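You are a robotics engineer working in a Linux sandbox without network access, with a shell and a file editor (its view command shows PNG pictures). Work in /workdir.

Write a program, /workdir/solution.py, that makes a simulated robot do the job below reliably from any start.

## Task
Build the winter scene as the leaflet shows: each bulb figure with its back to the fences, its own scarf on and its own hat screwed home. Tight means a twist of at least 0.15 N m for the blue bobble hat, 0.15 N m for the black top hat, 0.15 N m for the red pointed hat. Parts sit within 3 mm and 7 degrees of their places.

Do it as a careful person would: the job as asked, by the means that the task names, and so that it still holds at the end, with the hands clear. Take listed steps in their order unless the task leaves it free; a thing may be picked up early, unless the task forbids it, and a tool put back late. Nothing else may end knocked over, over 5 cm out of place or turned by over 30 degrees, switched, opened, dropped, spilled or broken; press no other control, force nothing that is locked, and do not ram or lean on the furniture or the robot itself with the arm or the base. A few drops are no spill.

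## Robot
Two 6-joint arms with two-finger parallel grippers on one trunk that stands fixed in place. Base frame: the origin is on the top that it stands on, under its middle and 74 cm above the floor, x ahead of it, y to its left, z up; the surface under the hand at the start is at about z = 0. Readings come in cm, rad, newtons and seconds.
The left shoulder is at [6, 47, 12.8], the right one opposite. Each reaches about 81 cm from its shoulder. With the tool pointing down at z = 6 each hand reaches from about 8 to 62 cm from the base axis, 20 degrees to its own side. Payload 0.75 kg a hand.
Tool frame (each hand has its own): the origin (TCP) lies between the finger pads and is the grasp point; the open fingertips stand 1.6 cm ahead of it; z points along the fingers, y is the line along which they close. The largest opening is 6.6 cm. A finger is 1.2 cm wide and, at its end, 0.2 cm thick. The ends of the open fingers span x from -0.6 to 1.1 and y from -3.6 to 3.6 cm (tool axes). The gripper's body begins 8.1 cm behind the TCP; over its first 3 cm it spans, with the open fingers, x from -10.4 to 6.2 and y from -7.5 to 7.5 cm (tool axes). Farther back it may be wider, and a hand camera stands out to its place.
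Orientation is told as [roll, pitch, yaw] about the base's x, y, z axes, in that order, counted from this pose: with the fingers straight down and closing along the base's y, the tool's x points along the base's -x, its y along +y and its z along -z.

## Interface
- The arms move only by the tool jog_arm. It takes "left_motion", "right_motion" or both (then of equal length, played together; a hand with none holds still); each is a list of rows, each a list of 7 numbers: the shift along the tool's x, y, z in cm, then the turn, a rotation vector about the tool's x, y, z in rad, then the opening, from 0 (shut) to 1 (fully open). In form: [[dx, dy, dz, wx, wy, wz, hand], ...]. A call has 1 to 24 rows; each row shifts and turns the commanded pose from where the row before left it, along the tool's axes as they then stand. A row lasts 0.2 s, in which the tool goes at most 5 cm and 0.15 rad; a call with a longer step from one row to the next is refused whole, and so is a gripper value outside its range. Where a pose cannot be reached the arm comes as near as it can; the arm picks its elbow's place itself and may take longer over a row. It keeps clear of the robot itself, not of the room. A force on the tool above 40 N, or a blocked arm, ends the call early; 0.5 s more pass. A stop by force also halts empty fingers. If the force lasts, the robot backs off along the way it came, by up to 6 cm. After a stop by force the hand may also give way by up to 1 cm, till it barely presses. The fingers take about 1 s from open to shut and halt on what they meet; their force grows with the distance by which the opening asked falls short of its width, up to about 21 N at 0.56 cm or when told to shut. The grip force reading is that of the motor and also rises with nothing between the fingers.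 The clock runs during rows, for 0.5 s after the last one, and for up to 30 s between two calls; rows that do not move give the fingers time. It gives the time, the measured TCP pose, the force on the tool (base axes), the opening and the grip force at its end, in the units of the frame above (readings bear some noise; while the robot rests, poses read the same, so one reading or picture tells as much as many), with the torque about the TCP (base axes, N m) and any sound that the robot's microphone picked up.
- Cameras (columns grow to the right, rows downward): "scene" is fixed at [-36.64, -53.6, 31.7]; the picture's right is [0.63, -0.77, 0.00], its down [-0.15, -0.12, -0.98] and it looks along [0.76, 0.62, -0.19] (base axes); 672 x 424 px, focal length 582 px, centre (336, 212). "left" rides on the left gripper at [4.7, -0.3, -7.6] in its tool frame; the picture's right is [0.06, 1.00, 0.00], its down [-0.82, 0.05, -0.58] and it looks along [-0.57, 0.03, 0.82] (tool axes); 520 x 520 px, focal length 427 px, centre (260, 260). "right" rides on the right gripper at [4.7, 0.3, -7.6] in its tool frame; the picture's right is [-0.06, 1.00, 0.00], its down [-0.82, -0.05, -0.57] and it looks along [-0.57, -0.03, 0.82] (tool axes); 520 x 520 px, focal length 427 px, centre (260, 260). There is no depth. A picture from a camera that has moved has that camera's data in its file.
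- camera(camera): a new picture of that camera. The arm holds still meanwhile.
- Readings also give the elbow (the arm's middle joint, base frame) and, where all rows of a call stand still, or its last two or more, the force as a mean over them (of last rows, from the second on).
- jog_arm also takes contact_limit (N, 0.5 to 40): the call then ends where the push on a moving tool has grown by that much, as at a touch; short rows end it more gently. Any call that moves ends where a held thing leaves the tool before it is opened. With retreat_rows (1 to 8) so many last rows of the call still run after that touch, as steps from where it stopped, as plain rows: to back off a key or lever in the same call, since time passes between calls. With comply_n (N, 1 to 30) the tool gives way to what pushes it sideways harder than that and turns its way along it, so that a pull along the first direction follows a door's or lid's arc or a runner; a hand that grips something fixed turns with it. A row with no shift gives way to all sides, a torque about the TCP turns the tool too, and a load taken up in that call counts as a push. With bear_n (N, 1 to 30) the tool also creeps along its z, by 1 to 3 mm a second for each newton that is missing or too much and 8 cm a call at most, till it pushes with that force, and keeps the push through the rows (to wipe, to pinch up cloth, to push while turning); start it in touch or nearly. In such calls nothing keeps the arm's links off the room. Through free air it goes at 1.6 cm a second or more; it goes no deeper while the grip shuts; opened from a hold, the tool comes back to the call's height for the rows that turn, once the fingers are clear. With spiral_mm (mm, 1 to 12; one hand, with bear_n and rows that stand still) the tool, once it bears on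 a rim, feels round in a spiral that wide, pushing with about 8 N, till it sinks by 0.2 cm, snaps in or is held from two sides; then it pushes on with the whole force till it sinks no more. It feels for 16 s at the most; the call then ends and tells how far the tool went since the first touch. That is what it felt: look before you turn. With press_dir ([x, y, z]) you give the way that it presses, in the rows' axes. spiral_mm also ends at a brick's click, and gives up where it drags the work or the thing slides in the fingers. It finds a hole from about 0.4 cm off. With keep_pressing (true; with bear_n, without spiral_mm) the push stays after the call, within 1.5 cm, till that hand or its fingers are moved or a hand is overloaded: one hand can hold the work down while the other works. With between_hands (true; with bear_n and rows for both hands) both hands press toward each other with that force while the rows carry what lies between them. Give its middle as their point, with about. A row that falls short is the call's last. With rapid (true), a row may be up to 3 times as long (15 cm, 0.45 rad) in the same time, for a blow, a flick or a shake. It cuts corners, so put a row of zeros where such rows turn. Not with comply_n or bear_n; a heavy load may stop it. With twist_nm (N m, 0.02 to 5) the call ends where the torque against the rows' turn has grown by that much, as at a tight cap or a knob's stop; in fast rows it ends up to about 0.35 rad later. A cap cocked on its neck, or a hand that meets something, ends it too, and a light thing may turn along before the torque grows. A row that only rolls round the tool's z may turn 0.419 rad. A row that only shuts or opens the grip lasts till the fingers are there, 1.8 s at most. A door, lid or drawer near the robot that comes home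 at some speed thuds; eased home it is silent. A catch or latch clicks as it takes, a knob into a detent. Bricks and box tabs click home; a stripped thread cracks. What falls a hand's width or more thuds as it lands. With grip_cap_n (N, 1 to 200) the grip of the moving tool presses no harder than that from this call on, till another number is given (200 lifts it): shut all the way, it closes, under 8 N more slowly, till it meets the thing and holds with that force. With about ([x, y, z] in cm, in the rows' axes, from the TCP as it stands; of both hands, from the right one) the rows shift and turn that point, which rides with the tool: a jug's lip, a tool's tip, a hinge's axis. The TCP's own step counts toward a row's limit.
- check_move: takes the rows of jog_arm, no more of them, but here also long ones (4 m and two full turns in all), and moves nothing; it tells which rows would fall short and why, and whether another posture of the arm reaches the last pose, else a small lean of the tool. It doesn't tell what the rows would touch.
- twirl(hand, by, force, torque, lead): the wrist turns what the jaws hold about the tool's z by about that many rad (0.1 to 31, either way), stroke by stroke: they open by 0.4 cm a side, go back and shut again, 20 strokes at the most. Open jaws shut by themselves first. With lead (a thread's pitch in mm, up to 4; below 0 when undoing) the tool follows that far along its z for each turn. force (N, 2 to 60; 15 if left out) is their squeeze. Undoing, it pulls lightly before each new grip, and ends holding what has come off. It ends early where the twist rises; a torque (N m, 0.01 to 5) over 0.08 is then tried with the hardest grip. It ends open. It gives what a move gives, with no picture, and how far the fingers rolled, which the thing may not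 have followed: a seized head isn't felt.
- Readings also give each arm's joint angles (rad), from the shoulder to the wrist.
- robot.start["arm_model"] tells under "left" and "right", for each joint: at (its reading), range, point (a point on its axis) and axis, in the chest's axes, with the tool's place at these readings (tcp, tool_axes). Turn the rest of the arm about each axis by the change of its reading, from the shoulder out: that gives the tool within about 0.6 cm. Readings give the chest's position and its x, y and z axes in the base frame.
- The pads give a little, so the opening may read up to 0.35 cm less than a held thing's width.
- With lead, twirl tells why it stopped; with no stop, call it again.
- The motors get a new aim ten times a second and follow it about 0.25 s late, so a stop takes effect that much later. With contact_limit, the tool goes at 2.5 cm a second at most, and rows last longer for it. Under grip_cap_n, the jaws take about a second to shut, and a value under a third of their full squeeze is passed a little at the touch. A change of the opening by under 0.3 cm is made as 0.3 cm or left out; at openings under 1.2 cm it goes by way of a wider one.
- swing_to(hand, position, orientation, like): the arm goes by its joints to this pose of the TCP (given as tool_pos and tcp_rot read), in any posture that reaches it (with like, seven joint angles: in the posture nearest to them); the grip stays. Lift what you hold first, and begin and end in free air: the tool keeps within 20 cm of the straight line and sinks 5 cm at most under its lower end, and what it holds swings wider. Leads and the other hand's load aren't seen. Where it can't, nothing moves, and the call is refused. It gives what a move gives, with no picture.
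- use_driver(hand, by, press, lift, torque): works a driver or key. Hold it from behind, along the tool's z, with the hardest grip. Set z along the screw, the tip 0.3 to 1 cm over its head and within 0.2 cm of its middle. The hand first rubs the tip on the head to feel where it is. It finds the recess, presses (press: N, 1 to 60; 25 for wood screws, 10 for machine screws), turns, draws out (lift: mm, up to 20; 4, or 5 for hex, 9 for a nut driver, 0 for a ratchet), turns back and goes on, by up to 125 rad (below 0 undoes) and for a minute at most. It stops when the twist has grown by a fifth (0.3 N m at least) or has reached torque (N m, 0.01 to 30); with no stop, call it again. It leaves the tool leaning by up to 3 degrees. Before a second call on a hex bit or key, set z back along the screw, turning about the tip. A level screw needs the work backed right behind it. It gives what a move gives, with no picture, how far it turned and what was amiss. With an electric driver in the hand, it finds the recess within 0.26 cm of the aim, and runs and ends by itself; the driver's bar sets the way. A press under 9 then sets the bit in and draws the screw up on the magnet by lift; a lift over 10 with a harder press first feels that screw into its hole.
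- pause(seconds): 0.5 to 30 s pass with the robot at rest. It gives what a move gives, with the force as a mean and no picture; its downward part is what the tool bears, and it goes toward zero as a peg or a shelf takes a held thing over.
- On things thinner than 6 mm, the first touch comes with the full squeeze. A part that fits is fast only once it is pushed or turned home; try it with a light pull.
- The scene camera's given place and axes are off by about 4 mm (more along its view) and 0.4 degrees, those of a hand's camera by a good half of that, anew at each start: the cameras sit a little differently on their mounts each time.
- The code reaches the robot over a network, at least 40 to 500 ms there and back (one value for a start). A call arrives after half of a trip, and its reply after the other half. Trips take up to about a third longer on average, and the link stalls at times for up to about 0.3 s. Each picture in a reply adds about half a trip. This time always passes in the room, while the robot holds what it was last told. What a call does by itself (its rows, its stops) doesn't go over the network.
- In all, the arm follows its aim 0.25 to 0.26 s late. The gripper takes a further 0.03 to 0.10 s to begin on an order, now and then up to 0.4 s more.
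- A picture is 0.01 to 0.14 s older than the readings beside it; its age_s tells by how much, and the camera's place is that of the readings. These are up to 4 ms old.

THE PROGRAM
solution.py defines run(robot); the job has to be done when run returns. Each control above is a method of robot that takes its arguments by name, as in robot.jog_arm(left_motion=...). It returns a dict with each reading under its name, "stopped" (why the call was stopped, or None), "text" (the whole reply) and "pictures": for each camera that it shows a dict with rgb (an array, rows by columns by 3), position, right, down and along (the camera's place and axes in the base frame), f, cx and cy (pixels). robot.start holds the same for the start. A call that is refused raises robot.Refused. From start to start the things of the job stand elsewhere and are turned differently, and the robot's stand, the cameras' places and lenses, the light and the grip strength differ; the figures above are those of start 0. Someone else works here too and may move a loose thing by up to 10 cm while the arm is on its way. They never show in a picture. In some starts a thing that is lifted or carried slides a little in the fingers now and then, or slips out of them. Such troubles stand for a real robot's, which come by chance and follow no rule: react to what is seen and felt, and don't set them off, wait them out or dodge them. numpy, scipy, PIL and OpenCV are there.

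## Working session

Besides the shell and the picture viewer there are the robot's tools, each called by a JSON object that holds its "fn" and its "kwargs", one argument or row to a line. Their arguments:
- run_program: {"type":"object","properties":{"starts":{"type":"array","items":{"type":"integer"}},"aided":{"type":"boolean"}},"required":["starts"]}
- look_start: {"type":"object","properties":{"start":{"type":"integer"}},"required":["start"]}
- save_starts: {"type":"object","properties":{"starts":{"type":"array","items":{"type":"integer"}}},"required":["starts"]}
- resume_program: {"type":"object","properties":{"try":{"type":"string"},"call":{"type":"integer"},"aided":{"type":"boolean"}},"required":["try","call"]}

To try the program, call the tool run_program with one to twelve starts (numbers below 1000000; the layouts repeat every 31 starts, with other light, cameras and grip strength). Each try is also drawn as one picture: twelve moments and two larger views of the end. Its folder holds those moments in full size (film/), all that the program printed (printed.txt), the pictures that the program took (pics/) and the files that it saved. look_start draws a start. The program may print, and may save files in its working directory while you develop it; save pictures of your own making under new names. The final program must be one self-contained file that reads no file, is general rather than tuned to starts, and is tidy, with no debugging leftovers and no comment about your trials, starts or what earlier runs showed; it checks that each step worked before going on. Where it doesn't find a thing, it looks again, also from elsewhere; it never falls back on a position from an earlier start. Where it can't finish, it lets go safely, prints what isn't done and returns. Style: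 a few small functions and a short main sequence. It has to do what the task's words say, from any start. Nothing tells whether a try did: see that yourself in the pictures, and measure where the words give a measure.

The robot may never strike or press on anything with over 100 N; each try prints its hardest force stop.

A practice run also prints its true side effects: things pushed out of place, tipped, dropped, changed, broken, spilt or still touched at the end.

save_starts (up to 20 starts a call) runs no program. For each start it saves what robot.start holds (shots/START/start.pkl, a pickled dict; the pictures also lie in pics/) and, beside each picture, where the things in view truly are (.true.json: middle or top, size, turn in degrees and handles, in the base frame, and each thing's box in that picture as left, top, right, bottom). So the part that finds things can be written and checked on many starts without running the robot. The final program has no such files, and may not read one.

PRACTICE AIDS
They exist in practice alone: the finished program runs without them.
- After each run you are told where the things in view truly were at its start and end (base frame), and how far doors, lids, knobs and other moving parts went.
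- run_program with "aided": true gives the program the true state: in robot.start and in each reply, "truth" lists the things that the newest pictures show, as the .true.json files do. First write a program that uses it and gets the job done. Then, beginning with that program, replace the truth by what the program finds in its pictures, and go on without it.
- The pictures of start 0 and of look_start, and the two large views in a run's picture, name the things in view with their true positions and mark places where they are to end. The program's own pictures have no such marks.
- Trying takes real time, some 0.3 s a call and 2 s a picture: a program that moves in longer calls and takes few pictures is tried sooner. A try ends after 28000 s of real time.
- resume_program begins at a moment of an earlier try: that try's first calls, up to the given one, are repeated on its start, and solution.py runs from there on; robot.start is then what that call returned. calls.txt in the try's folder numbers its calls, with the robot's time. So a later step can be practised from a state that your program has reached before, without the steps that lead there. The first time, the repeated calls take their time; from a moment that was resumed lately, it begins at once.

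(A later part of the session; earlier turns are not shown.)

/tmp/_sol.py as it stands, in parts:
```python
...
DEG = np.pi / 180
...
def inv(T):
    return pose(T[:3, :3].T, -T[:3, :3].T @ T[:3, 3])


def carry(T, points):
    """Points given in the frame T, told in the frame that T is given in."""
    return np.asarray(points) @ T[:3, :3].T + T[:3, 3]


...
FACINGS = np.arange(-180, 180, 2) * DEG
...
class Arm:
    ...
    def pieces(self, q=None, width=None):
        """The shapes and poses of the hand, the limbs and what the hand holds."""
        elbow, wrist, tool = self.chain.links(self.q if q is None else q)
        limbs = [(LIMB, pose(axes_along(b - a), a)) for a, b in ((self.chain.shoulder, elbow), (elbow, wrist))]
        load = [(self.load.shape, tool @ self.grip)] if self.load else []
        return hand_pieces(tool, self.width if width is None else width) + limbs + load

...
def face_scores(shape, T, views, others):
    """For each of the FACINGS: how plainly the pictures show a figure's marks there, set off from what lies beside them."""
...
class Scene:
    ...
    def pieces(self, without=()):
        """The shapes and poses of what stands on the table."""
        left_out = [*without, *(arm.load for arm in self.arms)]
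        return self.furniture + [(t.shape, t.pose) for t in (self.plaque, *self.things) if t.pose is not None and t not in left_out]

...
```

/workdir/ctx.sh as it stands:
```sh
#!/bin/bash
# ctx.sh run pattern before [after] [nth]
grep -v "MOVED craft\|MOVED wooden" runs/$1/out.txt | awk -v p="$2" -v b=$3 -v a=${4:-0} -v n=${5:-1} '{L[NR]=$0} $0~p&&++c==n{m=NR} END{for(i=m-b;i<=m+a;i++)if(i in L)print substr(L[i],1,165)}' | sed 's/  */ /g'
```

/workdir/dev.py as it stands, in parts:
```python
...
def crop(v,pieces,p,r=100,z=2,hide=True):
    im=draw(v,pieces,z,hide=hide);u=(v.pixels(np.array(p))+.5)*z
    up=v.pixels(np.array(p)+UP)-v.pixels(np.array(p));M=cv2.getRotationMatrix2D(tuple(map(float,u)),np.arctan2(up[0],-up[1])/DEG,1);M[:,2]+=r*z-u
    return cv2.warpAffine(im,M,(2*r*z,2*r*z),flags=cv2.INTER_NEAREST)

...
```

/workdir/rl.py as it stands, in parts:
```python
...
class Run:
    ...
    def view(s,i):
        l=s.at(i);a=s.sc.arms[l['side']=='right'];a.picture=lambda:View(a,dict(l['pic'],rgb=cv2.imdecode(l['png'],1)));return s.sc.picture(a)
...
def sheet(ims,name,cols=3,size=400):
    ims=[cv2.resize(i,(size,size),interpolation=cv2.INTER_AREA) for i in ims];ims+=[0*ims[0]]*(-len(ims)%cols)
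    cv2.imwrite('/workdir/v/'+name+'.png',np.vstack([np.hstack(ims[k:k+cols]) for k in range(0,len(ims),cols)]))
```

```bash
cd /workdir; cat > rep.sh <<'E'
#!/bin/bash
for d in runs/$1_start*; do echo "--- $d blocked:$(grep -c BLOCKED $d/out.txt)"; grep -E 'Trying|Stopped|VERDICT|!!|NOT HOME|NO VIEW|straighten|Not done|Traceback|Error' $d/out.txt | grep -v "MOVED pale" | uniq | cut -c1-${2:-200} | head -${3:-12}; done
E
chmod +x rep.sh; ./rep.sh 041 260; grep -h "elf" -A1 runs/041_start66/out.txt | cut -c1-150 | head -5; ./ctx.sh 041_start66 "== elf 1" 0 32 | cut -c1-140
```

```text
--- runs/041_start50 blocked:0
Trying again: the fingers have missed the bobble hat.
 1850   !!  [" row 18 (row 18: the arm would meet the robot's body; short by 1.3 cm and 0.105 rad)"] [(array([-1.14, -0.33,  2.18,  0.44,  1.68, -2.17]), array([21., 60., 18.]), array([-1.4, -4.1, -3. ]))] advance
 2206  VERDICT OK cpu256 real1606
--- runs/041_start51 blocked:3
 1810   !!MOVED purple scarf ring [37.0, 14.1, 7.4] 72.0 1 -> [37.1, 13.7, 7.4] 68.0 1
 2205   NOT HOME d[ 0.19 -1.12  0.65] t2.9 y-0.5 [-1.2  1.3 35.5] 2.32
 2323  VERDICT ['right fence 0.30 t6 y0'] cpu289 real1694
--- runs/041_start54 blocked:7
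  541   NOT HOME d[ 0.56 -0.01  0.48] t1.7 y-0.2 [ 1.8 -2.4 18.3] 2.43
  715   !! stopped in row 18 (right hand): the force on the tool passed its limit at 54 N (the readings are fro [] [(array([ 1.26,  0.21,  2.01,  1.23,  0.43, -1.25]), array([13.,  2., 10.]), array([ 0.1, -0.4,  1.7]))] advance
 2195   NOT HOME d[0.18 0.11 0.34] t1.7 y0.2 [-0.9  0.9 16.1] 0.72
 2207   !!MOVED penguin bulb [28.4, 6.1, 6.5] -74.0 0 -> [28.1, 6.3, 6.5] -73.0 0
 2207   !!MOVED blue bobble hat [28.4, 6.1, 12.4] -103.0 0 -> [28.1, 6.3, 12.4] -102.0 0
 2566  VERDICT OK cpu280 real1782
--- runs/041_start61 blocked:3
 1639   !! stopped in row 4 (left hand): the force on the tool passed its limit at 40 N (the readings are from  [] [(array([ 1.22,  0.  ,  2.17, -0.44,  0.73,  1.22]), array([24., 16.,  7.]), array([-1.4,  3.3,  5.9]))] advance
 1639   NOT HOME d[ 0.62 -0.73  0.67] t3.5 y1.1 [-1.4  3.3  5.9] 0.81
 1903   NO VIEW [51.72 41.37  4.2 ]
 2055  VERDICT OK cpu261 real1580
--- runs/041_start66 blocked:3
  525   !!  [' row 6 (row 6: joint 2 at its end (1 is at the shoulder); short by 0.4 cm and 0.0 rad)'] [(array([ 0.87,  1.19,  0.35,  1.27,  1.77, -1.74]), array([27., -8., 12.]), array([-7.4,  9. ,  7.7]))] advance
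 2333  VERDICT ['elf 0.07 t0 y89'] cpu291 real1684
--- runs/041_start76 blocked:0
  442   !!  [' row 1 (row 1: the arm would meet the other arm; short by 0.3 cm and 0.0 rad)'] [(array([ 1.08,  0.77,  1.24,  0.41,  1.76, -0.91]), array([19.,  7.,  3.]), array([-5. ,  7.2,  1.5]))] advance
  442   NOT HOME d[ 0.68  0.09 -0.1 ] t0.2 y-2.0 [-5.   7.2  1.5] 2.42
  446   !!  [' row 1 (row 1: the arm would meet the other arm; short by 0.9 cm and 0.017 rad)'] [(array([ 1.08,  0.77,  1.23,  0.41,  1.76, -0.91]), array([19.,  7.,  3.]), array([-2.9,  6.3,  2.1]))] advance
  453   !!  [" row 3 (row 3: the arm would meet the robot's body; short by 0.9 cm and 0.035 rad)"] [(array([-1.13, -0.39,  1.86,  1.83,  2.13, -1.29]), array([ 27., -51.,  49.]), array([ 3.6, -3.8,  2.6]))] advance
Trying again: there is no way to bring the penguin to its place.
Not done: penguin, yellow scarf, red scarf, purple scarf, bobble hat, top hat, pointed hat, left fence, right fence, left tree, right tree.
 1263  VERDICT ['penguin 27.06 t104 y-19', 'yellow scarf 46.65 t0 y0', 'red scarf 30.29 t0 y0', 'purple scarf 39.02 t0 y0', 'bobble hat 33.95 t0 y0', 'top hat 51.31 t18 y0', 'pointed hat 35.85 t109 y0', 'left fence 25.34 t0 y89', 'right fence 24.33 t0 y89', 'l
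--- runs/041_start80 blocked:0
 1840  VERDICT OK cpu206 real1396
--- runs/041_start84 blocked:5
 2402  VERDICT OK cpu255 real1669
  201   find elf 38 m0.09(l-0.16 s0.31 n118) Terr[-23.37  -4.35  -1.26] tilt 108/104
  201   find elf 38 m1.02(l0.36 s0.67 n602) face Terr[ 0.12 -0.08 -0.06] tilt 105/104
  201   find snowman 38 m1.17(l0.41 s0.76 n433) face Terr[ 0.01 -0.11 -0.09] tilt 0/0 yaw-3
--
  408  == elf 1 cpu99 real509 mem417 call177
 408 == elf 1 cpu99 real509 mem417 call177
 421 near [56, 57] m1.16(l0.39 s0.77 n280) face Terr[ 0.09 -0.15 -0.02] tilt 104/104 
 421 plan left p120 @[ 0. -0. 10.2] [59. 29. 4.]
 434 last 58 m0.01(l-0.30 s0.73 n63) [-0.01 -0.03 -0. ] Terr[ 0.07 -0.18 -0.02] tilt 104/104
 440 grasp left 2.41 [-0.06 0. -0.01]
 442 set_down
 454 load [59, 60, 61] s0.71 n222 d[ 0.25 -0.51 -0.22] t2.4 y10.7 Tmm[2.7 2.5 2. ] tilt 104/104 yaw55
 459 home d[ 0.21 0. -0.12] t0.2 y0.1 [10. -1.5 -1.6] 2.41
 463 == elf 2 cpu107 real554 mem417 call203
 473 near [62, 63] m0.74(l0.26 s0.48 n189) face Terr[ 0.22 -0.14 -0.09] tilt 105/104 
 473 find elf [62, 63] m1.24(l0.42 s0.82 n305) face Terr[ 0.07 -0.11 -0. ] tilt 104/104
 473 plan left p70 @[ 0. -0. 10.2] [ 28. -10. 0.]
 484 last 64 m-0.14(l-0.30 s0.65 n37) [ 0.1 0.04 -0.01] Terr[ 0.17 -0.07 -0.02] tilt 104/104
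 490 grasp left 2.45 [-0.12 0. 0.02]
 492 set_down
 519 load [65, 66, 67] s0.65 n250 d[ 0.12 -0.1 -0.01] t0.4 y34.3 Tmm[-0.6 0.5 0.1] tilt 0/0 yaw-90
 524 ease False [1.93 2.26 0.05]
 525 !! [' row 6 (row 6: joint 2 at its end (1 is at the shoulder); short by 0.4 cm and 0.0 rad)'] [(array([ 0.87, 1.19, 0.35, 1.27, 1.77, -
 527 home d[0.21 1.87 0.07] t3.6 y-0.8 [-3.9 6.3 14.2] 2.45
 531 == elf 3 cpu112 real600 mem417 call233
 540 near [68, 69] m1.16(l0.42 s0.74 n241) Terr[ 0.05 0.03 -0.21] tilt 0/0 yaw-88 
 540 plan right p0 @[ 0. 0. 10.2] in
 551 last 70 m0.55(l0.25 s0.62 n71) [-0.02 -0.03 -0.01] Terr[ 0.03 0. -0.22] tilt 0/0 yaw-88
 557 grasp right 2.48 [-0.06 0. -0.06]
 586 base s1.00 n110 d[ 0.02 -0.01 -0.01] t0.0 y0.2
 586 load [72, 73, 74] s0.70 n268 d[ 0.13 -0.15 0.25] t1.0 y-1.7 Tmm[-1. 0.1 0.6] tilt 1/0 yaw89
 604 lineup 18s d[ 0.03 0. -0.04] t0.4 y-0.2
 611 home d[-0.07 -0.03 0.06] t0.8 y-0.1 [ 4. 12.3 5.6] 2.48
 614 == elf 4 cpu117 real654 mem417 call275
 627 near [75, 76] m1.09(l0.35 s0.74 n204) Terr[ 0.03 0.04 -0.2 ] tilt 0/0 yaw-90 | d[-0.04 -0.03 -0.12] t0.0 y-0.0
 635 near [75, 76, 77] m1.15(l0.43 s0.72 n304) Terr[ 0.02 0.02 -0.23] tilt 0/0 yaw-89 | d[-0.01 -0.02 -0.16] t0.0 y1.2
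 642 near [75, 76, 77, 78] m1.14(l0.42 s0.72 n420) Terr[ 0.03 0. -0.24] tilt 0/0 yaw-91 | d[-0.01 0. -0.17] t0.0 y-0.9
 648 near [75, 76, 77, 78, 79] m1.15(l0.43 s0.72 n506) Terr[ 0.02 0.01 -0.24] tilt 0/0 yaw-91 | d[-0.01 -0.01 -0.17] t0.0 y-0.8
```

```bash
cd /workdir && ./ctx.sh 041_start51 "NOT HOME" 10 30 | cut -c1-150; echo; ./ctx.sh 041_start61 "NOT HOME" 12 8 | cut -c1-150; echo;  ./ctx.sh 041_start54 "passed its limit" 9 6 | cut -c1-150; echo; ./ctx.sh 041_start76 "other arm" 7 9 | cut -c1-150
```

```text
 2113 == left tree 2 cpu261 real1573 mem417 call948
 2123 near [195, 196] m0.98(l0.35 s0.62 n175) Terr[-0.04 0.11 0.07] tilt 0/0 | d[0.2 0.14 0.06] t0.0 y-2.8
 2123 == right tree 1 cpu262 real1578 mem417 call953
 2132 near [197, 198] m1.08(l0.43 s0.66 n197) Terr[ 0.12 -0. 0.02] tilt 0/0 
 2132 plan left p0 @[0. 0. 7.7] in
 2140 last 199 m0.74(l0.31 s0.69 n93) [ 0.16 -0.17 0.05] Terr[ 0.28 -0.17 0.07] tilt 0/0
 2146 grasp left 2.26 [ 0.03 0. -0.05]
 2173 base s0.73 n40 d[ 0.15 -0.13 0. ] t0.0 y-0.0
 2173 load [201, 202, 203] s0.46 n131 d[ 0.02 0.49 -0.27] t2.8 y-0.0 Tmm[-0.2 2.7 -3.1] tilt 3/2
 2197 lineup 24s d[ 0.03 -0.03 0.02] t0.2 y-0.6
 2205 NOT HOME d[ 0.19 -1.12 0.65] t2.9 y-0.5 [-1.2 1.3 35.5] 2.32
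 2225 base s0.65 n37 d[ 0.02 -0.09 0. ] t0.0 y0.4
 2225 load [204, 205, 206] s0.62 n192 d[-0.05 -0.25 0.55] t0.6 y0.0 Tmm[-0.1 0.7 0.3] tilt 1/1
 2244 lineup 20s d[0.03 0.01 0.04] t0.4 y-0.2
 2250 home d[ 0. -0.02 0.02] t0.3 y-0.2 [ 0. 0.7 12.3] 2.24
 2254 == right tree 2 cpu270 real1648 mem417 call1018
 2267 near [207, 208] m1.00(l0.42 s0.58 n163) Terr[-0.05 -0.11 0.06] tilt 0/0 | d[-0.2 0.02 0.05] t0.0 y0.5
 2267 review
 2290 near bobble hat [210, 211, 212, 213] m1.15(l0.60 s0.55 n184) Terr[-0.04 0.06 0.03] tilt 0/0 | d[-0.31 -0.11 0.09] t0.0 y-4.8
 2290 near top hat [210, 211, 212, 213] m1.16(l0.48 s0.69 n233) Terr[ 0.01 0.03 -0.01] tilt 0/0 | d[-0.22 -0.15 0.01] t0.0 y0.0
 2290 near pointed hat [210, 211, 212, 213] m1.27(l0.56 s0.71 n252) Terr[ 0. 0.02 -0.11] tilt 0/0 | d[-0.07 -0.09 -0.07] t0.0 y0.5
 2290 near left fence [210, 211, 212, 213] m0.75(l0.19 s0.56 n634) Terr[0.02 0.07 0.22] tilt 0/0 yaw1 | d[0.07 0.22 0.2 ] t0.0 y-0.5
 2290 near right fence [210, 211, 212, 213] m0.78(l0.19 s0.59 n553) Terr[0.05 0.01 0.22] tilt 6/6 yaw-0 | d[-0.02 0.21 0.23] t6.0 y-0.3
 2290 near left tree [210, 211, 212, 213] m1.00(l0.38 s0.62 n298) Terr[ 0.06 -0.04 0.03] tilt 0/0 | d[0.11 0.28 0.02] t0.0 y4.2
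 2290 near right tree [210, 211, 212, 213] m1.00(l0.42 s0.58 n213) Terr[0.04 0.01 0.05] tilt 0/0 | d[-0.06 0.05 0.03] t0.0 y4.8
 2290 == left fence 3 cpu286 real1680 mem417 call1035
 2312 near [214, 215] m0.89(l0.23 s0.66 n385) Terr[-0.03 0.1 0.18] tilt 0/0 yaw0 | d[0.04 0.27 0.17] t0.0 y-0.7
 2312 find left fence [214, 215] m0.89(l0.22 s0.67 n387) Terr[-0.03 0.1 0.18] tilt 0/0 yaw0
The winter scene is built.
 2323 final penguin [-0.06 0.01 0.06] tilt 0 yaw -2.0
 2323 final snowman [-0.07 0.03 0.06] tilt 0 yaw -2.0
 2323 final elf [-0.03 -0.09 0.06] tilt 0 yaw -2.0
 2323 final yellow scarf [-0.06 0.01 0. ] tilt 2 yaw -0.0
 2323 final red scarf [-0.07 0.03 0. ] tilt 3 yaw 0.0
 2323 final purple scarf [-0.03 -0.09 0. ] tilt 1 yaw 0.0
 2323 final bobble hat [-0.06 0.01 0.07] tilt 0 yaw -0.0
 2323 final top hat [-0.07 0.03 0.03] tilt 0 yaw 0.0
 2323 final pointed hat [-0.03 -0.09 0.05] tilt 0 yaw -0.0
 2323 final left fence [ 0.04 -0.05 -0. ] tilt 0 yaw -1.0
 2323 final right fence [-0.06 -0.29 -0. ] tilt 6 yaw 0.0
 2323 final left tree [ 0.01 0.12 -0. ] tilt 0 yaw -0.0

 1561 == pointed hat 3 cpu165 real1227 mem417 call743
 1569 near [142, 143] m1.18(l0.50 s0.68 n169) Terr[-0.08 -0.01 -0.11] tilt 0/0 | d[ 0.08 -0.13 -0.09] t0.1 y0.0
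 1569 == left fence 1 cpu166 real1232 mem417 call748
 1580 near [144, 145] m0.80(l0.16 s0.64 n403) Terr[-0.15 -0. 0.1 ] tilt 0/0 yaw-0 
 1580 find left fence [144, 145] m0.41(l0.12 s0.29 n194) Terr[-0.2 -0.01 0.43] tilt 0/0 yaw6
 1580 plan left p20 @[-3.1 0. 5. ] in
 1589 last 146 m0.64(l-0.01 s0.70 n139) [0.02 0.05 0.05] Terr[-0.13 0.04 0.15] tilt 0/0 yaw-0
 1594 grasp left 0.7 [ 0.01 0. -0.02]
 1621 base s0.85 n122 d[-0.02 0.15 -0.01] t0.0 y-0.6
 1621 load [148, 149, 150] s0.62 n397 d[-0.12 -0.13 -0.04] t1.7 y1.0 Tmm[ 0.7 -0.3 0.3] tilt 2/2 yaw0
 1631 lineup 11s d[-0.01 -0.04 0.03] t0.5 y0.3
 1639 !! stopped in row 4 (left hand): the force on the tool passed its limit at 40 N (the readings are from [] [(array([ 1.22, 0. , 2.17, -0.44, 0.73
 1639 NOT HOME d[ 0.62 -0.73 0.67] t3.5 y1.1 [-1.4 3.3 5.9] 0.81
 1651 base s0.85 n108 d[-0.09 -0.11 -0.01] t0.0 y0.1
 1651 load [151, 152, 153] s0.64 n441 d[-0.64 0.1 -0.22] t6.5 y-0.6 Tmm[0.4 0.1 0.3] tilt 7/7 yaw-0
 1664 lineup 13s d[-0.02 0.01 0.13] t0.7 y-0.3
 1669 home d[ 0.08 -0.11 0.11] t1.3 y-0.1 [-3.9 2.7 13. ] 0.7
 1672 == left fence 2 cpu179 real1297 mem417 call805
 1681 near [154, 155] m0.80(l0.15 s0.65 n317) Terr[-0.18 0.12 -0.01] tilt 0/0 yaw1 | d[-0.03 0.05 -0.03] t0.1 y0.2
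 1681 find left fence [154, 155] m0.54(l0.09 s0.45 n216) Terr[-1.24 0.4 0.19] tilt 5/0 yaw0
 1681 == right fence 1 cpu184 real1310 mem417 call810

 637 load [69, 70, 71] s0.75 n121 d[ 0.34 -0.01 0.17] t2.3 y-10.9 Tmm[ 2.7 -1.1 2. ] tilt 102/104 yaw4
 643 home d[ 0.16 -0.11 0.08] t0.4 y0.2 [ 0.3 2.5 10.8] 2.47
 647 == elf 2 cpu109 real661 mem417 call284
 661 near [72, 73] m1.11(l0.34 s0.77 n309) face Terr[-0.09 -0.22 -0.04] tilt 104/104 
 661 plan right p70 @[ 0. -0. 10.2] [17. 7. 0.]
 681 last 74 m0.33(l0.06 s0.77 n51) [-0.05 0.09 0.07] Terr[-0.15 -0.13 0.03] tilt 104/104
 687 grasp right 2.51 [ 0.12 -0.03 0. ]
 688 set_down
 708 load [75, 76, 77] s0.64 n259 d[ 0.08 0. -0.05] t0.3 y31.8 Tmm[-0.6 -0.5 0.2] tilt 1/1 yaw-0
 715 !! stopped in row 18 (right hand): the force on the tool passed its limit at 54 N (the readings are fro [] [(array([ 1.26, 0.21, 2.01, 1.23, 0.43
 715 ease False [-4.4 -3.75 1.54]
 716 home d[ 3.6 -10.05 0.09] t26.5 y21.9 [0.7 0.9 2.3] 2.93
 720 == elf 3 cpu116 real704 mem417 call314
 734 near [78, 79] m-0.14(l-0.19 s0.15 n46) Terr[-2.27 4.38 2.65] tilt 31/105 
 734 find elf [78, 79] m0.30(l-0.05 s0.39 n135) face Terr[-1.38 2.14 0.02] tilt 106/105
 745 near [78, 79, 80] m0.02(l-0.14 s0.23 n111) Terr[-1.62 2.05 1.23] tilt 16/105 

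 384 near [58, 59] m0.93(l0.34 s0.59 n203) Terr[-0.04 0.17 -0.01] tilt 105/104 
 384 find penguin [58, 59] m0.89(l0.33 s0.55 n192) Terr[-0.06 0.29 -0.1 ] tilt 106/104
 384 plan left p120 @[ 0. -0. 10.2] [18. -3. 4.]
 396 last 60 m0.67(l0.13 s0.69 n118) [ 0.05 -0.04 -0.03] Terr[ 0.01 0.13 -0.04] tilt 105/104
 403 grasp left 2.42 [-0.02 -0. 0.11]
 405 set_down
 435 load [61, 62, 63] s0.53 n138 d[-0.13 0.08 0.01] t2.1 y-30.1 Tmm[ 0.2 -0.6 -1.4] tilt 103/102 yaw0
 442 !! [' row 1 (row 1: the arm would meet the other arm; short by 0.3 cm and 0.0 rad)'] [(array([ 1.08, 0.77, 1.24, 0.41, 1.76, -0.91]), array([19.,
 442 NOT HOME d[ 0.68 0.09 -0.1 ] t0.2 y-2.0 [-5. 7.2 1.5] 2.42
 446 !! [' row 1 (row 1: the arm would meet the other arm; short by 0.9 cm and 0.017 rad)'] [(array([ 1.08, 0.77, 1.23, 0.41, 1.76, -0.91]), array([19
 446 == penguin 2 cpu99 real511 mem417 call166
 453 !! [" row 3 (row 3: the arm would meet the robot's body; short by 0.9 cm and 0.035 rad)"] [(array([-1.13, -0.39, 1.86, 1.83, 2.13, -1.29]), array
 464 near [64, 65] m0.16(l-0.05 s0.35 n88) Terr[ 4.57 -2.34 0.99] tilt 115/105 
 464 find penguin [64, 65] m0.16(l0.01 s0.31 n72) Terr[ 8.13 -0.73 -0.55] tilt 109/105
 475 near [64, 65, 66] m-0.14(l-0.23 s0.18 n71) Terr[ 5.45 -2.25 1.21] tilt 102/105 
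 475 find penguin [64, 65, 66] m0.27(l0.06 s0.34 n89) Terr[ 8.06 0.82 -0.75] tilt 106/105
 485 near [64, 65, 66, 67] m0.17(l-0.12 s0.29 n165) Terr[ 5.44 -4.02 1.64] tilt 111/105 
```

```bash
cd /workdir && cat > _c.py <<'E'
from rl import *
r=Run('041_start66');ims=[];th=r.by['elf'];V=[]
for i in range(75,81):
    v=r.view(i);V.append(v);ims.append(crop(v,[],th.middle,100,2))
    s=face_scores(th.shape,th.pose,[v],r.sc.pieces([th]));print(i,v.eye-th.middle,(carry(inv(th.pose),v.eye)),FACINGS[s.argmax()]/DEG,s.max().round(2))
s=face_scores(th.shape,th.pose,V,r.sc.pieces([th]));print(s[::5])
sheet(ims,'a',6,230)
E
python3 _c.py
```

```text
75 [ 9.96 17.79 13.17] [-16.35 -12.18  18.91] -48.0 0.09
76 [-13.19  12.15  31.34] [  7.07 -16.47  37.08] 88.0 0.1
77 [14.61  4.02 24.42] [-14.98   2.29  30.16] -56.0 0.12
78 [ 5.85 35.11 11.65] [-20.27 -29.25  17.39] -40.0 0.11
79 [-13.23  12.09  31.29] [  7.41 -16.32  37.03] 92.0 0.19
80 [21.03  4.   19.88] [-20.9    4.63  25.62] -58.00000000000001 0.06
[ 0.   -0.11 -0.16 -0.21 -0.32 -0.35 -0.33 -0.51 -0.49 -0.59 -0.71 -0.87 -0.6  -0.41 -0.31 -0.64 -0.81 -0.73 -0.6  -0.57 -0.37 -0.2  -0.31 -0.27 -0.35 -0.43 -0.18  0.27
 -0.1   0.    0.    0.    0.    0.    0.    0.  ]
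```

View /workdir/v/a.png

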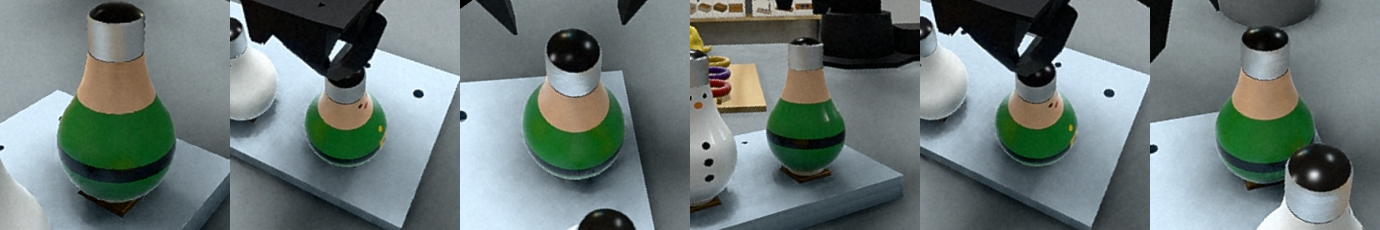

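```bash
cd /workdir && awk '$1>=1700 && $1<=2112' runs/041_start51/out.txt | cut -c1-140; ./ctx.sh 041_start50 "missed" 4 0 | cut -c1-150;  ./ctx.sh 041_start54 "NOT HOME" 3 3 | cut -c1-150; sed -n 1,30p src/a_geom.py
```

```text
 1789   turned 1.04 of 1.92 -> 12.5 left True [' w3.36 tq0.13', '! w3.36 tq-0.12']
 1804   turned 0.33 of 0.45 -> 12.8 left True ['! w3.36 tq-0.12', '! w3.42 tq-0.06']
 1807  == pointed hat 3 cpu205 real1364 mem417 call814
 1810   !!MOVED purple scarf ring [37.0, 14.1, 7.4] 72.0 1 -> [37.1, 13.7, 7.4] 68.0 1
 1815   near  [165, 166] m1.15(l0.48 s0.67 n158) Terr[-0.08 -0.1  -0.12] tilt 0/0 | d[ 0.39 -0.01 -0.06] t0.7 y-0.0
 1815  == left fence 1 cpu206 real1369 mem417 call819
 1825   near  [167, 168] m0.76(l0.22 s0.55 n357) Terr[0.15 0.08 0.17] tilt 0/0 yaw1 
 1825   find left fence [167, 168] m0.76(l0.22 s0.54 n353) Terr[0.15 0.08 0.17] tilt 0/0 yaw1
 1825   plan left p0 @[0.  0.  5.2] in
 1834   last 169 m0.75(l0.18 s0.65 n130) [ 0.07 -0.03 -0.01] Terr[0.22 0.04 0.16] tilt 0/0 yaw1
 1840   grasp left 0.7 [-0.09  0.   -0.05]
 1849   plaque moved d[-0.16 -0.36  0.01] t0.0 y-1.2 Terr[-0.04  0.01  0.01] tilt 0/0
 1871   base s0.95 n83 d[-0.02 -0.06  0.01] t0.0 y-0.1
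 1871   load [171, 172, 173] s0.63 n388 d[-0.13 -0.1   0.01] t0.3 y0.0 Tmm[0.2 0.3 0. ] tilt 0/0 yaw-0
 1881   lineup 10s d[ 0.02 -0.05  0.05] t0.3 y-0.5
 1886   home d[ 0.02 -0.06  0.03] t0.4 y-0.5 [-0.6  0.2  9.8] 0.7
 1890  == left fence 2 cpu217 real1419 mem417 call854
 1902   near  [174, 175] m0.80(l0.22 s0.58 n351) Terr[-0.09 -0.08  0.06] tilt 0/0 yaw0 | d[0.01 0.04 0.04] t0.0 y-0.5
 1902   find left fence [174, 175] m0.65(l0.19 s0.46 n276) Terr[-0.24 -0.16  0.11] tilt 5/0 yaw1
 1902  == right fence 1 cpu221 real1429 mem417 call859
 1916   near  [176, 177] m0.60(l0.08 s0.52 n214) Terr[0.39 2.16 1.08] tilt 8/0 yaw0 
 1916   find right fence [176, 177] m0.53(l0.03 s0.50 n165) Terr[ 0.32  1.5  -1.01] tilt 0/0 yaw-0
 1930   near  [176, 177, 178] m0.39(l0.05 s0.33 n247) Terr[0.34 1.7  0.62] tilt 6/0 yaw0 
 1930   find right fence [176, 177, 178] m0.44(l0.02 s0.42 n303) Terr[0.35 1.63 0.1 ] tilt 0/0 yaw0
 1941   near  [176, 177, 178, 179] m0.70(l0.14 s0.56 n575) Terr[0.21 0.02 0.13] tilt 0/0 yaw1 
 1941   find right fence [176, 177, 178, 179] m0.70(l0.14 s0.56 n574) Terr[0.21 0.03 0.13] tilt 0/0 yaw1
 1941   plan left p0 @[0.  0.  5.2] in
 1955   last 180 m0.77(l0.17 s0.68 n131) [ 0.19 -0.04 -0.01] Terr[ 0.4  -0.01  0.12] tilt 0/0 yaw1
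 1961   grasp left 0.7 [-0.07  0.   -0.12]
 1985   base s0.79 n44 d[-0.04  0.1  -0.  ] t0.0 y0.1
 1985   load [182, 183, 184] s0.65 n417 d[-0.17  0.03  0.01] t0.7 y0.8 Tmm[0.1 0.3 1.3] tilt 1/0 yaw1
 2007   lineup 22s d[-0.03  0.01 -0.03] t0.1 y0.2
 2012   home d[ 0.05 -0.12  0.06] t0.3 y0.2 [ 1.  -0.6 13.9] 0.7
 2016  == right fence 2 cpu244 real1506 mem417 call904
 2028   near  [185, 186] m0.74(l0.19 s0.55 n302) Terr[-0.03 -0.07  0.32] tilt 5/5 yaw-0 | d[ 0.05 -0.02  0.32] t5.3 y-0.5
 2028   find right fence [185, 186] m0.58(l0.15 s0.43 n223) Terr[-0.85 -0.43  0.19] tilt 6/5 yaw-1
 2037   near  [185, 186, 187] m0.76(l0.22 s0.55 n479) Terr[-0.08 -0.07  0.15] tilt 5/5 yaw-0 | d[-0.03  0.    0.15] t5.3 y-0.4
 2037   find right fence [185, 186, 187] m0.74(l0.19 s0.55 n484) Terr[-0.08 -0.07  0.15] tilt 5/5 yaw-0
 2037  == left tree 1 cpu255 real1533 mem417 call912
 2054   near  [188, 189] m0.99(l0.43 s0.56 n173) Terr[-0.01 -0.24 -0.11] tilt 0/0 
 2054   plan left p10 @[-0.   0.   7.7] in
 2059   last 190 m0.63(l0.30 s0.58 n84) [0.15 0.13 0.03] Terr[ 0.14 -0.11 -0.08] tilt 0/0
 2064   grasp left 2.24 [0.02 0.   0.06]
 2092   base s0.67 n55 d[-0.05 -0.05 -0.  ] t0.0 y-0.1
 2092   load [192, 193, 194] s0.62 n198 d[-0.05  0.19  0.17] t0.8 y-0.0 Tmm[ 0.4  0.6 -0.3] tilt 2/2
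 2103   lineup 11s d[-0.01 -0.01  0.01] t0.3 y0.3
 2109   home d[-0.11  0.05 -0.07] t0.4 y0.3 [ 1.4 -0.4  8.6] 2.24
 911 near [105, 106] m0.90(l0.47 s0.52 n124) Terr[0.42 0.11 0.02] tilt 0/0 
 911 find bobble hat [105, 106] m0.91(l0.49 s0.51 n125) Terr[0.42 0.11 0.03] tilt 0/0
 911 plan right p50 @[0. 0. 1.6] in
 917 last 107 m0.59(l0.30 s0.62 n70) [-0.14 -0.01 -0.01] Terr[0.28 0.09 0.02] tilt 0/0
Trying again: the fingers have missed the bobble hat.
 501 base s0.99 n242 d[-0.01 0.01 0. ] t0.0 y-0.1
 501 load [58, 59, 60] s0.70 n285 d[-0.07 0.01 -0.04] t0.5 y3.8 Tmm[-0.6 -0.2 -0. ] tilt 0/0 yaw1
 534 lineup 34s d[0.03 0.06 0.11] t0.1 y-0.2
 541 NOT HOME d[ 0.56 -0.01 0.48] t1.7 y-0.2 [ 1.8 -2.4 18.3] 2.43
 554 base s0.96 n220 d[ 0.04 -0. 0.01] t0.0 y0.0
 554 load [61, 62, 63] s0.81 n331 d[ 0.29 -0.03 -0.42] t1.4 y0.8 Tmm[ 0. -0.4 0.2] tilt 2/2 yaw1
 564 lineup 11s d[-0.04 -0.02 -0.01] t0.2 y0.4
"""Builds the winter scene: figures, scarves, hats, fences and trees, in the leaflet's order.

Lengths are in cm and angles in rad. A pose is a 4 x 4 matrix; a part's own z is its upright axis.
"""
import itertools
from contextlib import suppress
from copy import copy
from dataclasses import dataclass, field
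from functools import cached_property

import cv2
import numpy as np
from scipy.optimize import least_squares
from scipy.spatial import ConvexHull, KDTree
from scipy.spatial.transform import Rotation

DEG = np.pi / 180
UP = np.array([0.0, 0.0, 1.0])
FINGERS_DOWN = np.diag([-1.0, 1.0, -1.0])
WAIST_LIMIT, BACK_LIMIT = 1.335, -0.55  # farther round or farther back, the arm meets the robot's body


class Trouble(Exception):
    """A step did not work; the caller looks again and retries, or gives up safely."""


class Unseen(Trouble):
    """The pictures do not show a held thing well."""
```

```bash
cd /workdir && grep -n "pinch\|PAD" src/*.py | grep -v '"""' | cut -c1-170
```

```text
src/h_job.py:6:PAD = 0.8  # how far ahead of the TCP the fingers pinch
src/h_job.py:22:    pinches: tuple = ()  # where the fingers may take it, best first: x, y, z and its width there
src/h_job.py:63:        pad = carry(inv(grip), PAD * UP)
src/h_job.py:64:        return min(self.pinches + self.nips, key=lambda pinch: length(pinch[:3] - pad))[3]
src/h_job.py:99:    figures = [Thing(name, shape, plaque, (*pocket, 0.7), (0,), pinches=((0, 0, 10.2, 2.5),), turns=(0, 180, 90, 270), tilts=(104,))
src/h_job.py:101:    scarves = [Thing(f"{paint} scarf", scarf(paint), figure, (0, 0, 6.2), depth=5.3, pinches=((0, 0, 0.75, 5.55), (0, 0, 1.05, 5.55)))
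src/h_job.py:103:    hats = [Thing(f"{name} hat", shape, figure, (0, 0, 10.08), depth=1.4, thread=0.72, pinches=((0, 0, 1.6, 3.35),), tilts=(tilt,))
src/h_job.py:110:                    pinches=rails, stands=False, turns=ANY_TURN[:12], tilts=(90,), least_merit=0.45) for name, side in sides]
src/h_job.py:111:    trees = [Thing(f"{name} tree", TREE, plaque, (12.5 * side, 4, 0.7), pinches=((0, 0, 7.7, 2.25), (0, 0, 3.45, 3.85)),
src/h_job.py:122:        self.plaque = Thing("plaque", PLAQUE, fits=(0,), pinches=((0, -5.62, 1.85, 2.7),), placed=True)
src/j_plan.py:18:def grip_at(pinch, azimuth=0.0, pitch=0.0, pad=PAD):
src/j_plan.py:20:    return inv(pose(hand_axes(azimuth, pitch), pinch[:3]) @ shift(z=-pad))
src/j_plan.py:23:def grips_of(thing, pinches, pad=PAD):
src/j_plan.py:26:    for (rank, pinch), pitch in itertools.product(enumerate(pinches), np.arange(-130, 131, 10) * DEG):
src/j_plan.py:27:        fingers = hand_pieces(inv(grip_at(pinch, 0, pitch, pad)), pinch[3] + 0.4)
src/j_plan.py:30:                grips.append(grip_at(pinch, turn * DEG, pitch, pad))
src/j_plan.py:198:        planner = Planner(scene, thing, ease, grips_of(thing, thing.pinches))
src/j_plan.py:202:            moves = Planner(scene, thing, ease, grips_of(thing, thing.nips, PAD + 0.45)).by_table(limit, True, planner)
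src/l_hands.py:171:    grips = [grip_at(plaque.pinches[0], turn, pitch) for turn, pitch in grid((0, 180), (0, -20, 20)) * DEG]
```

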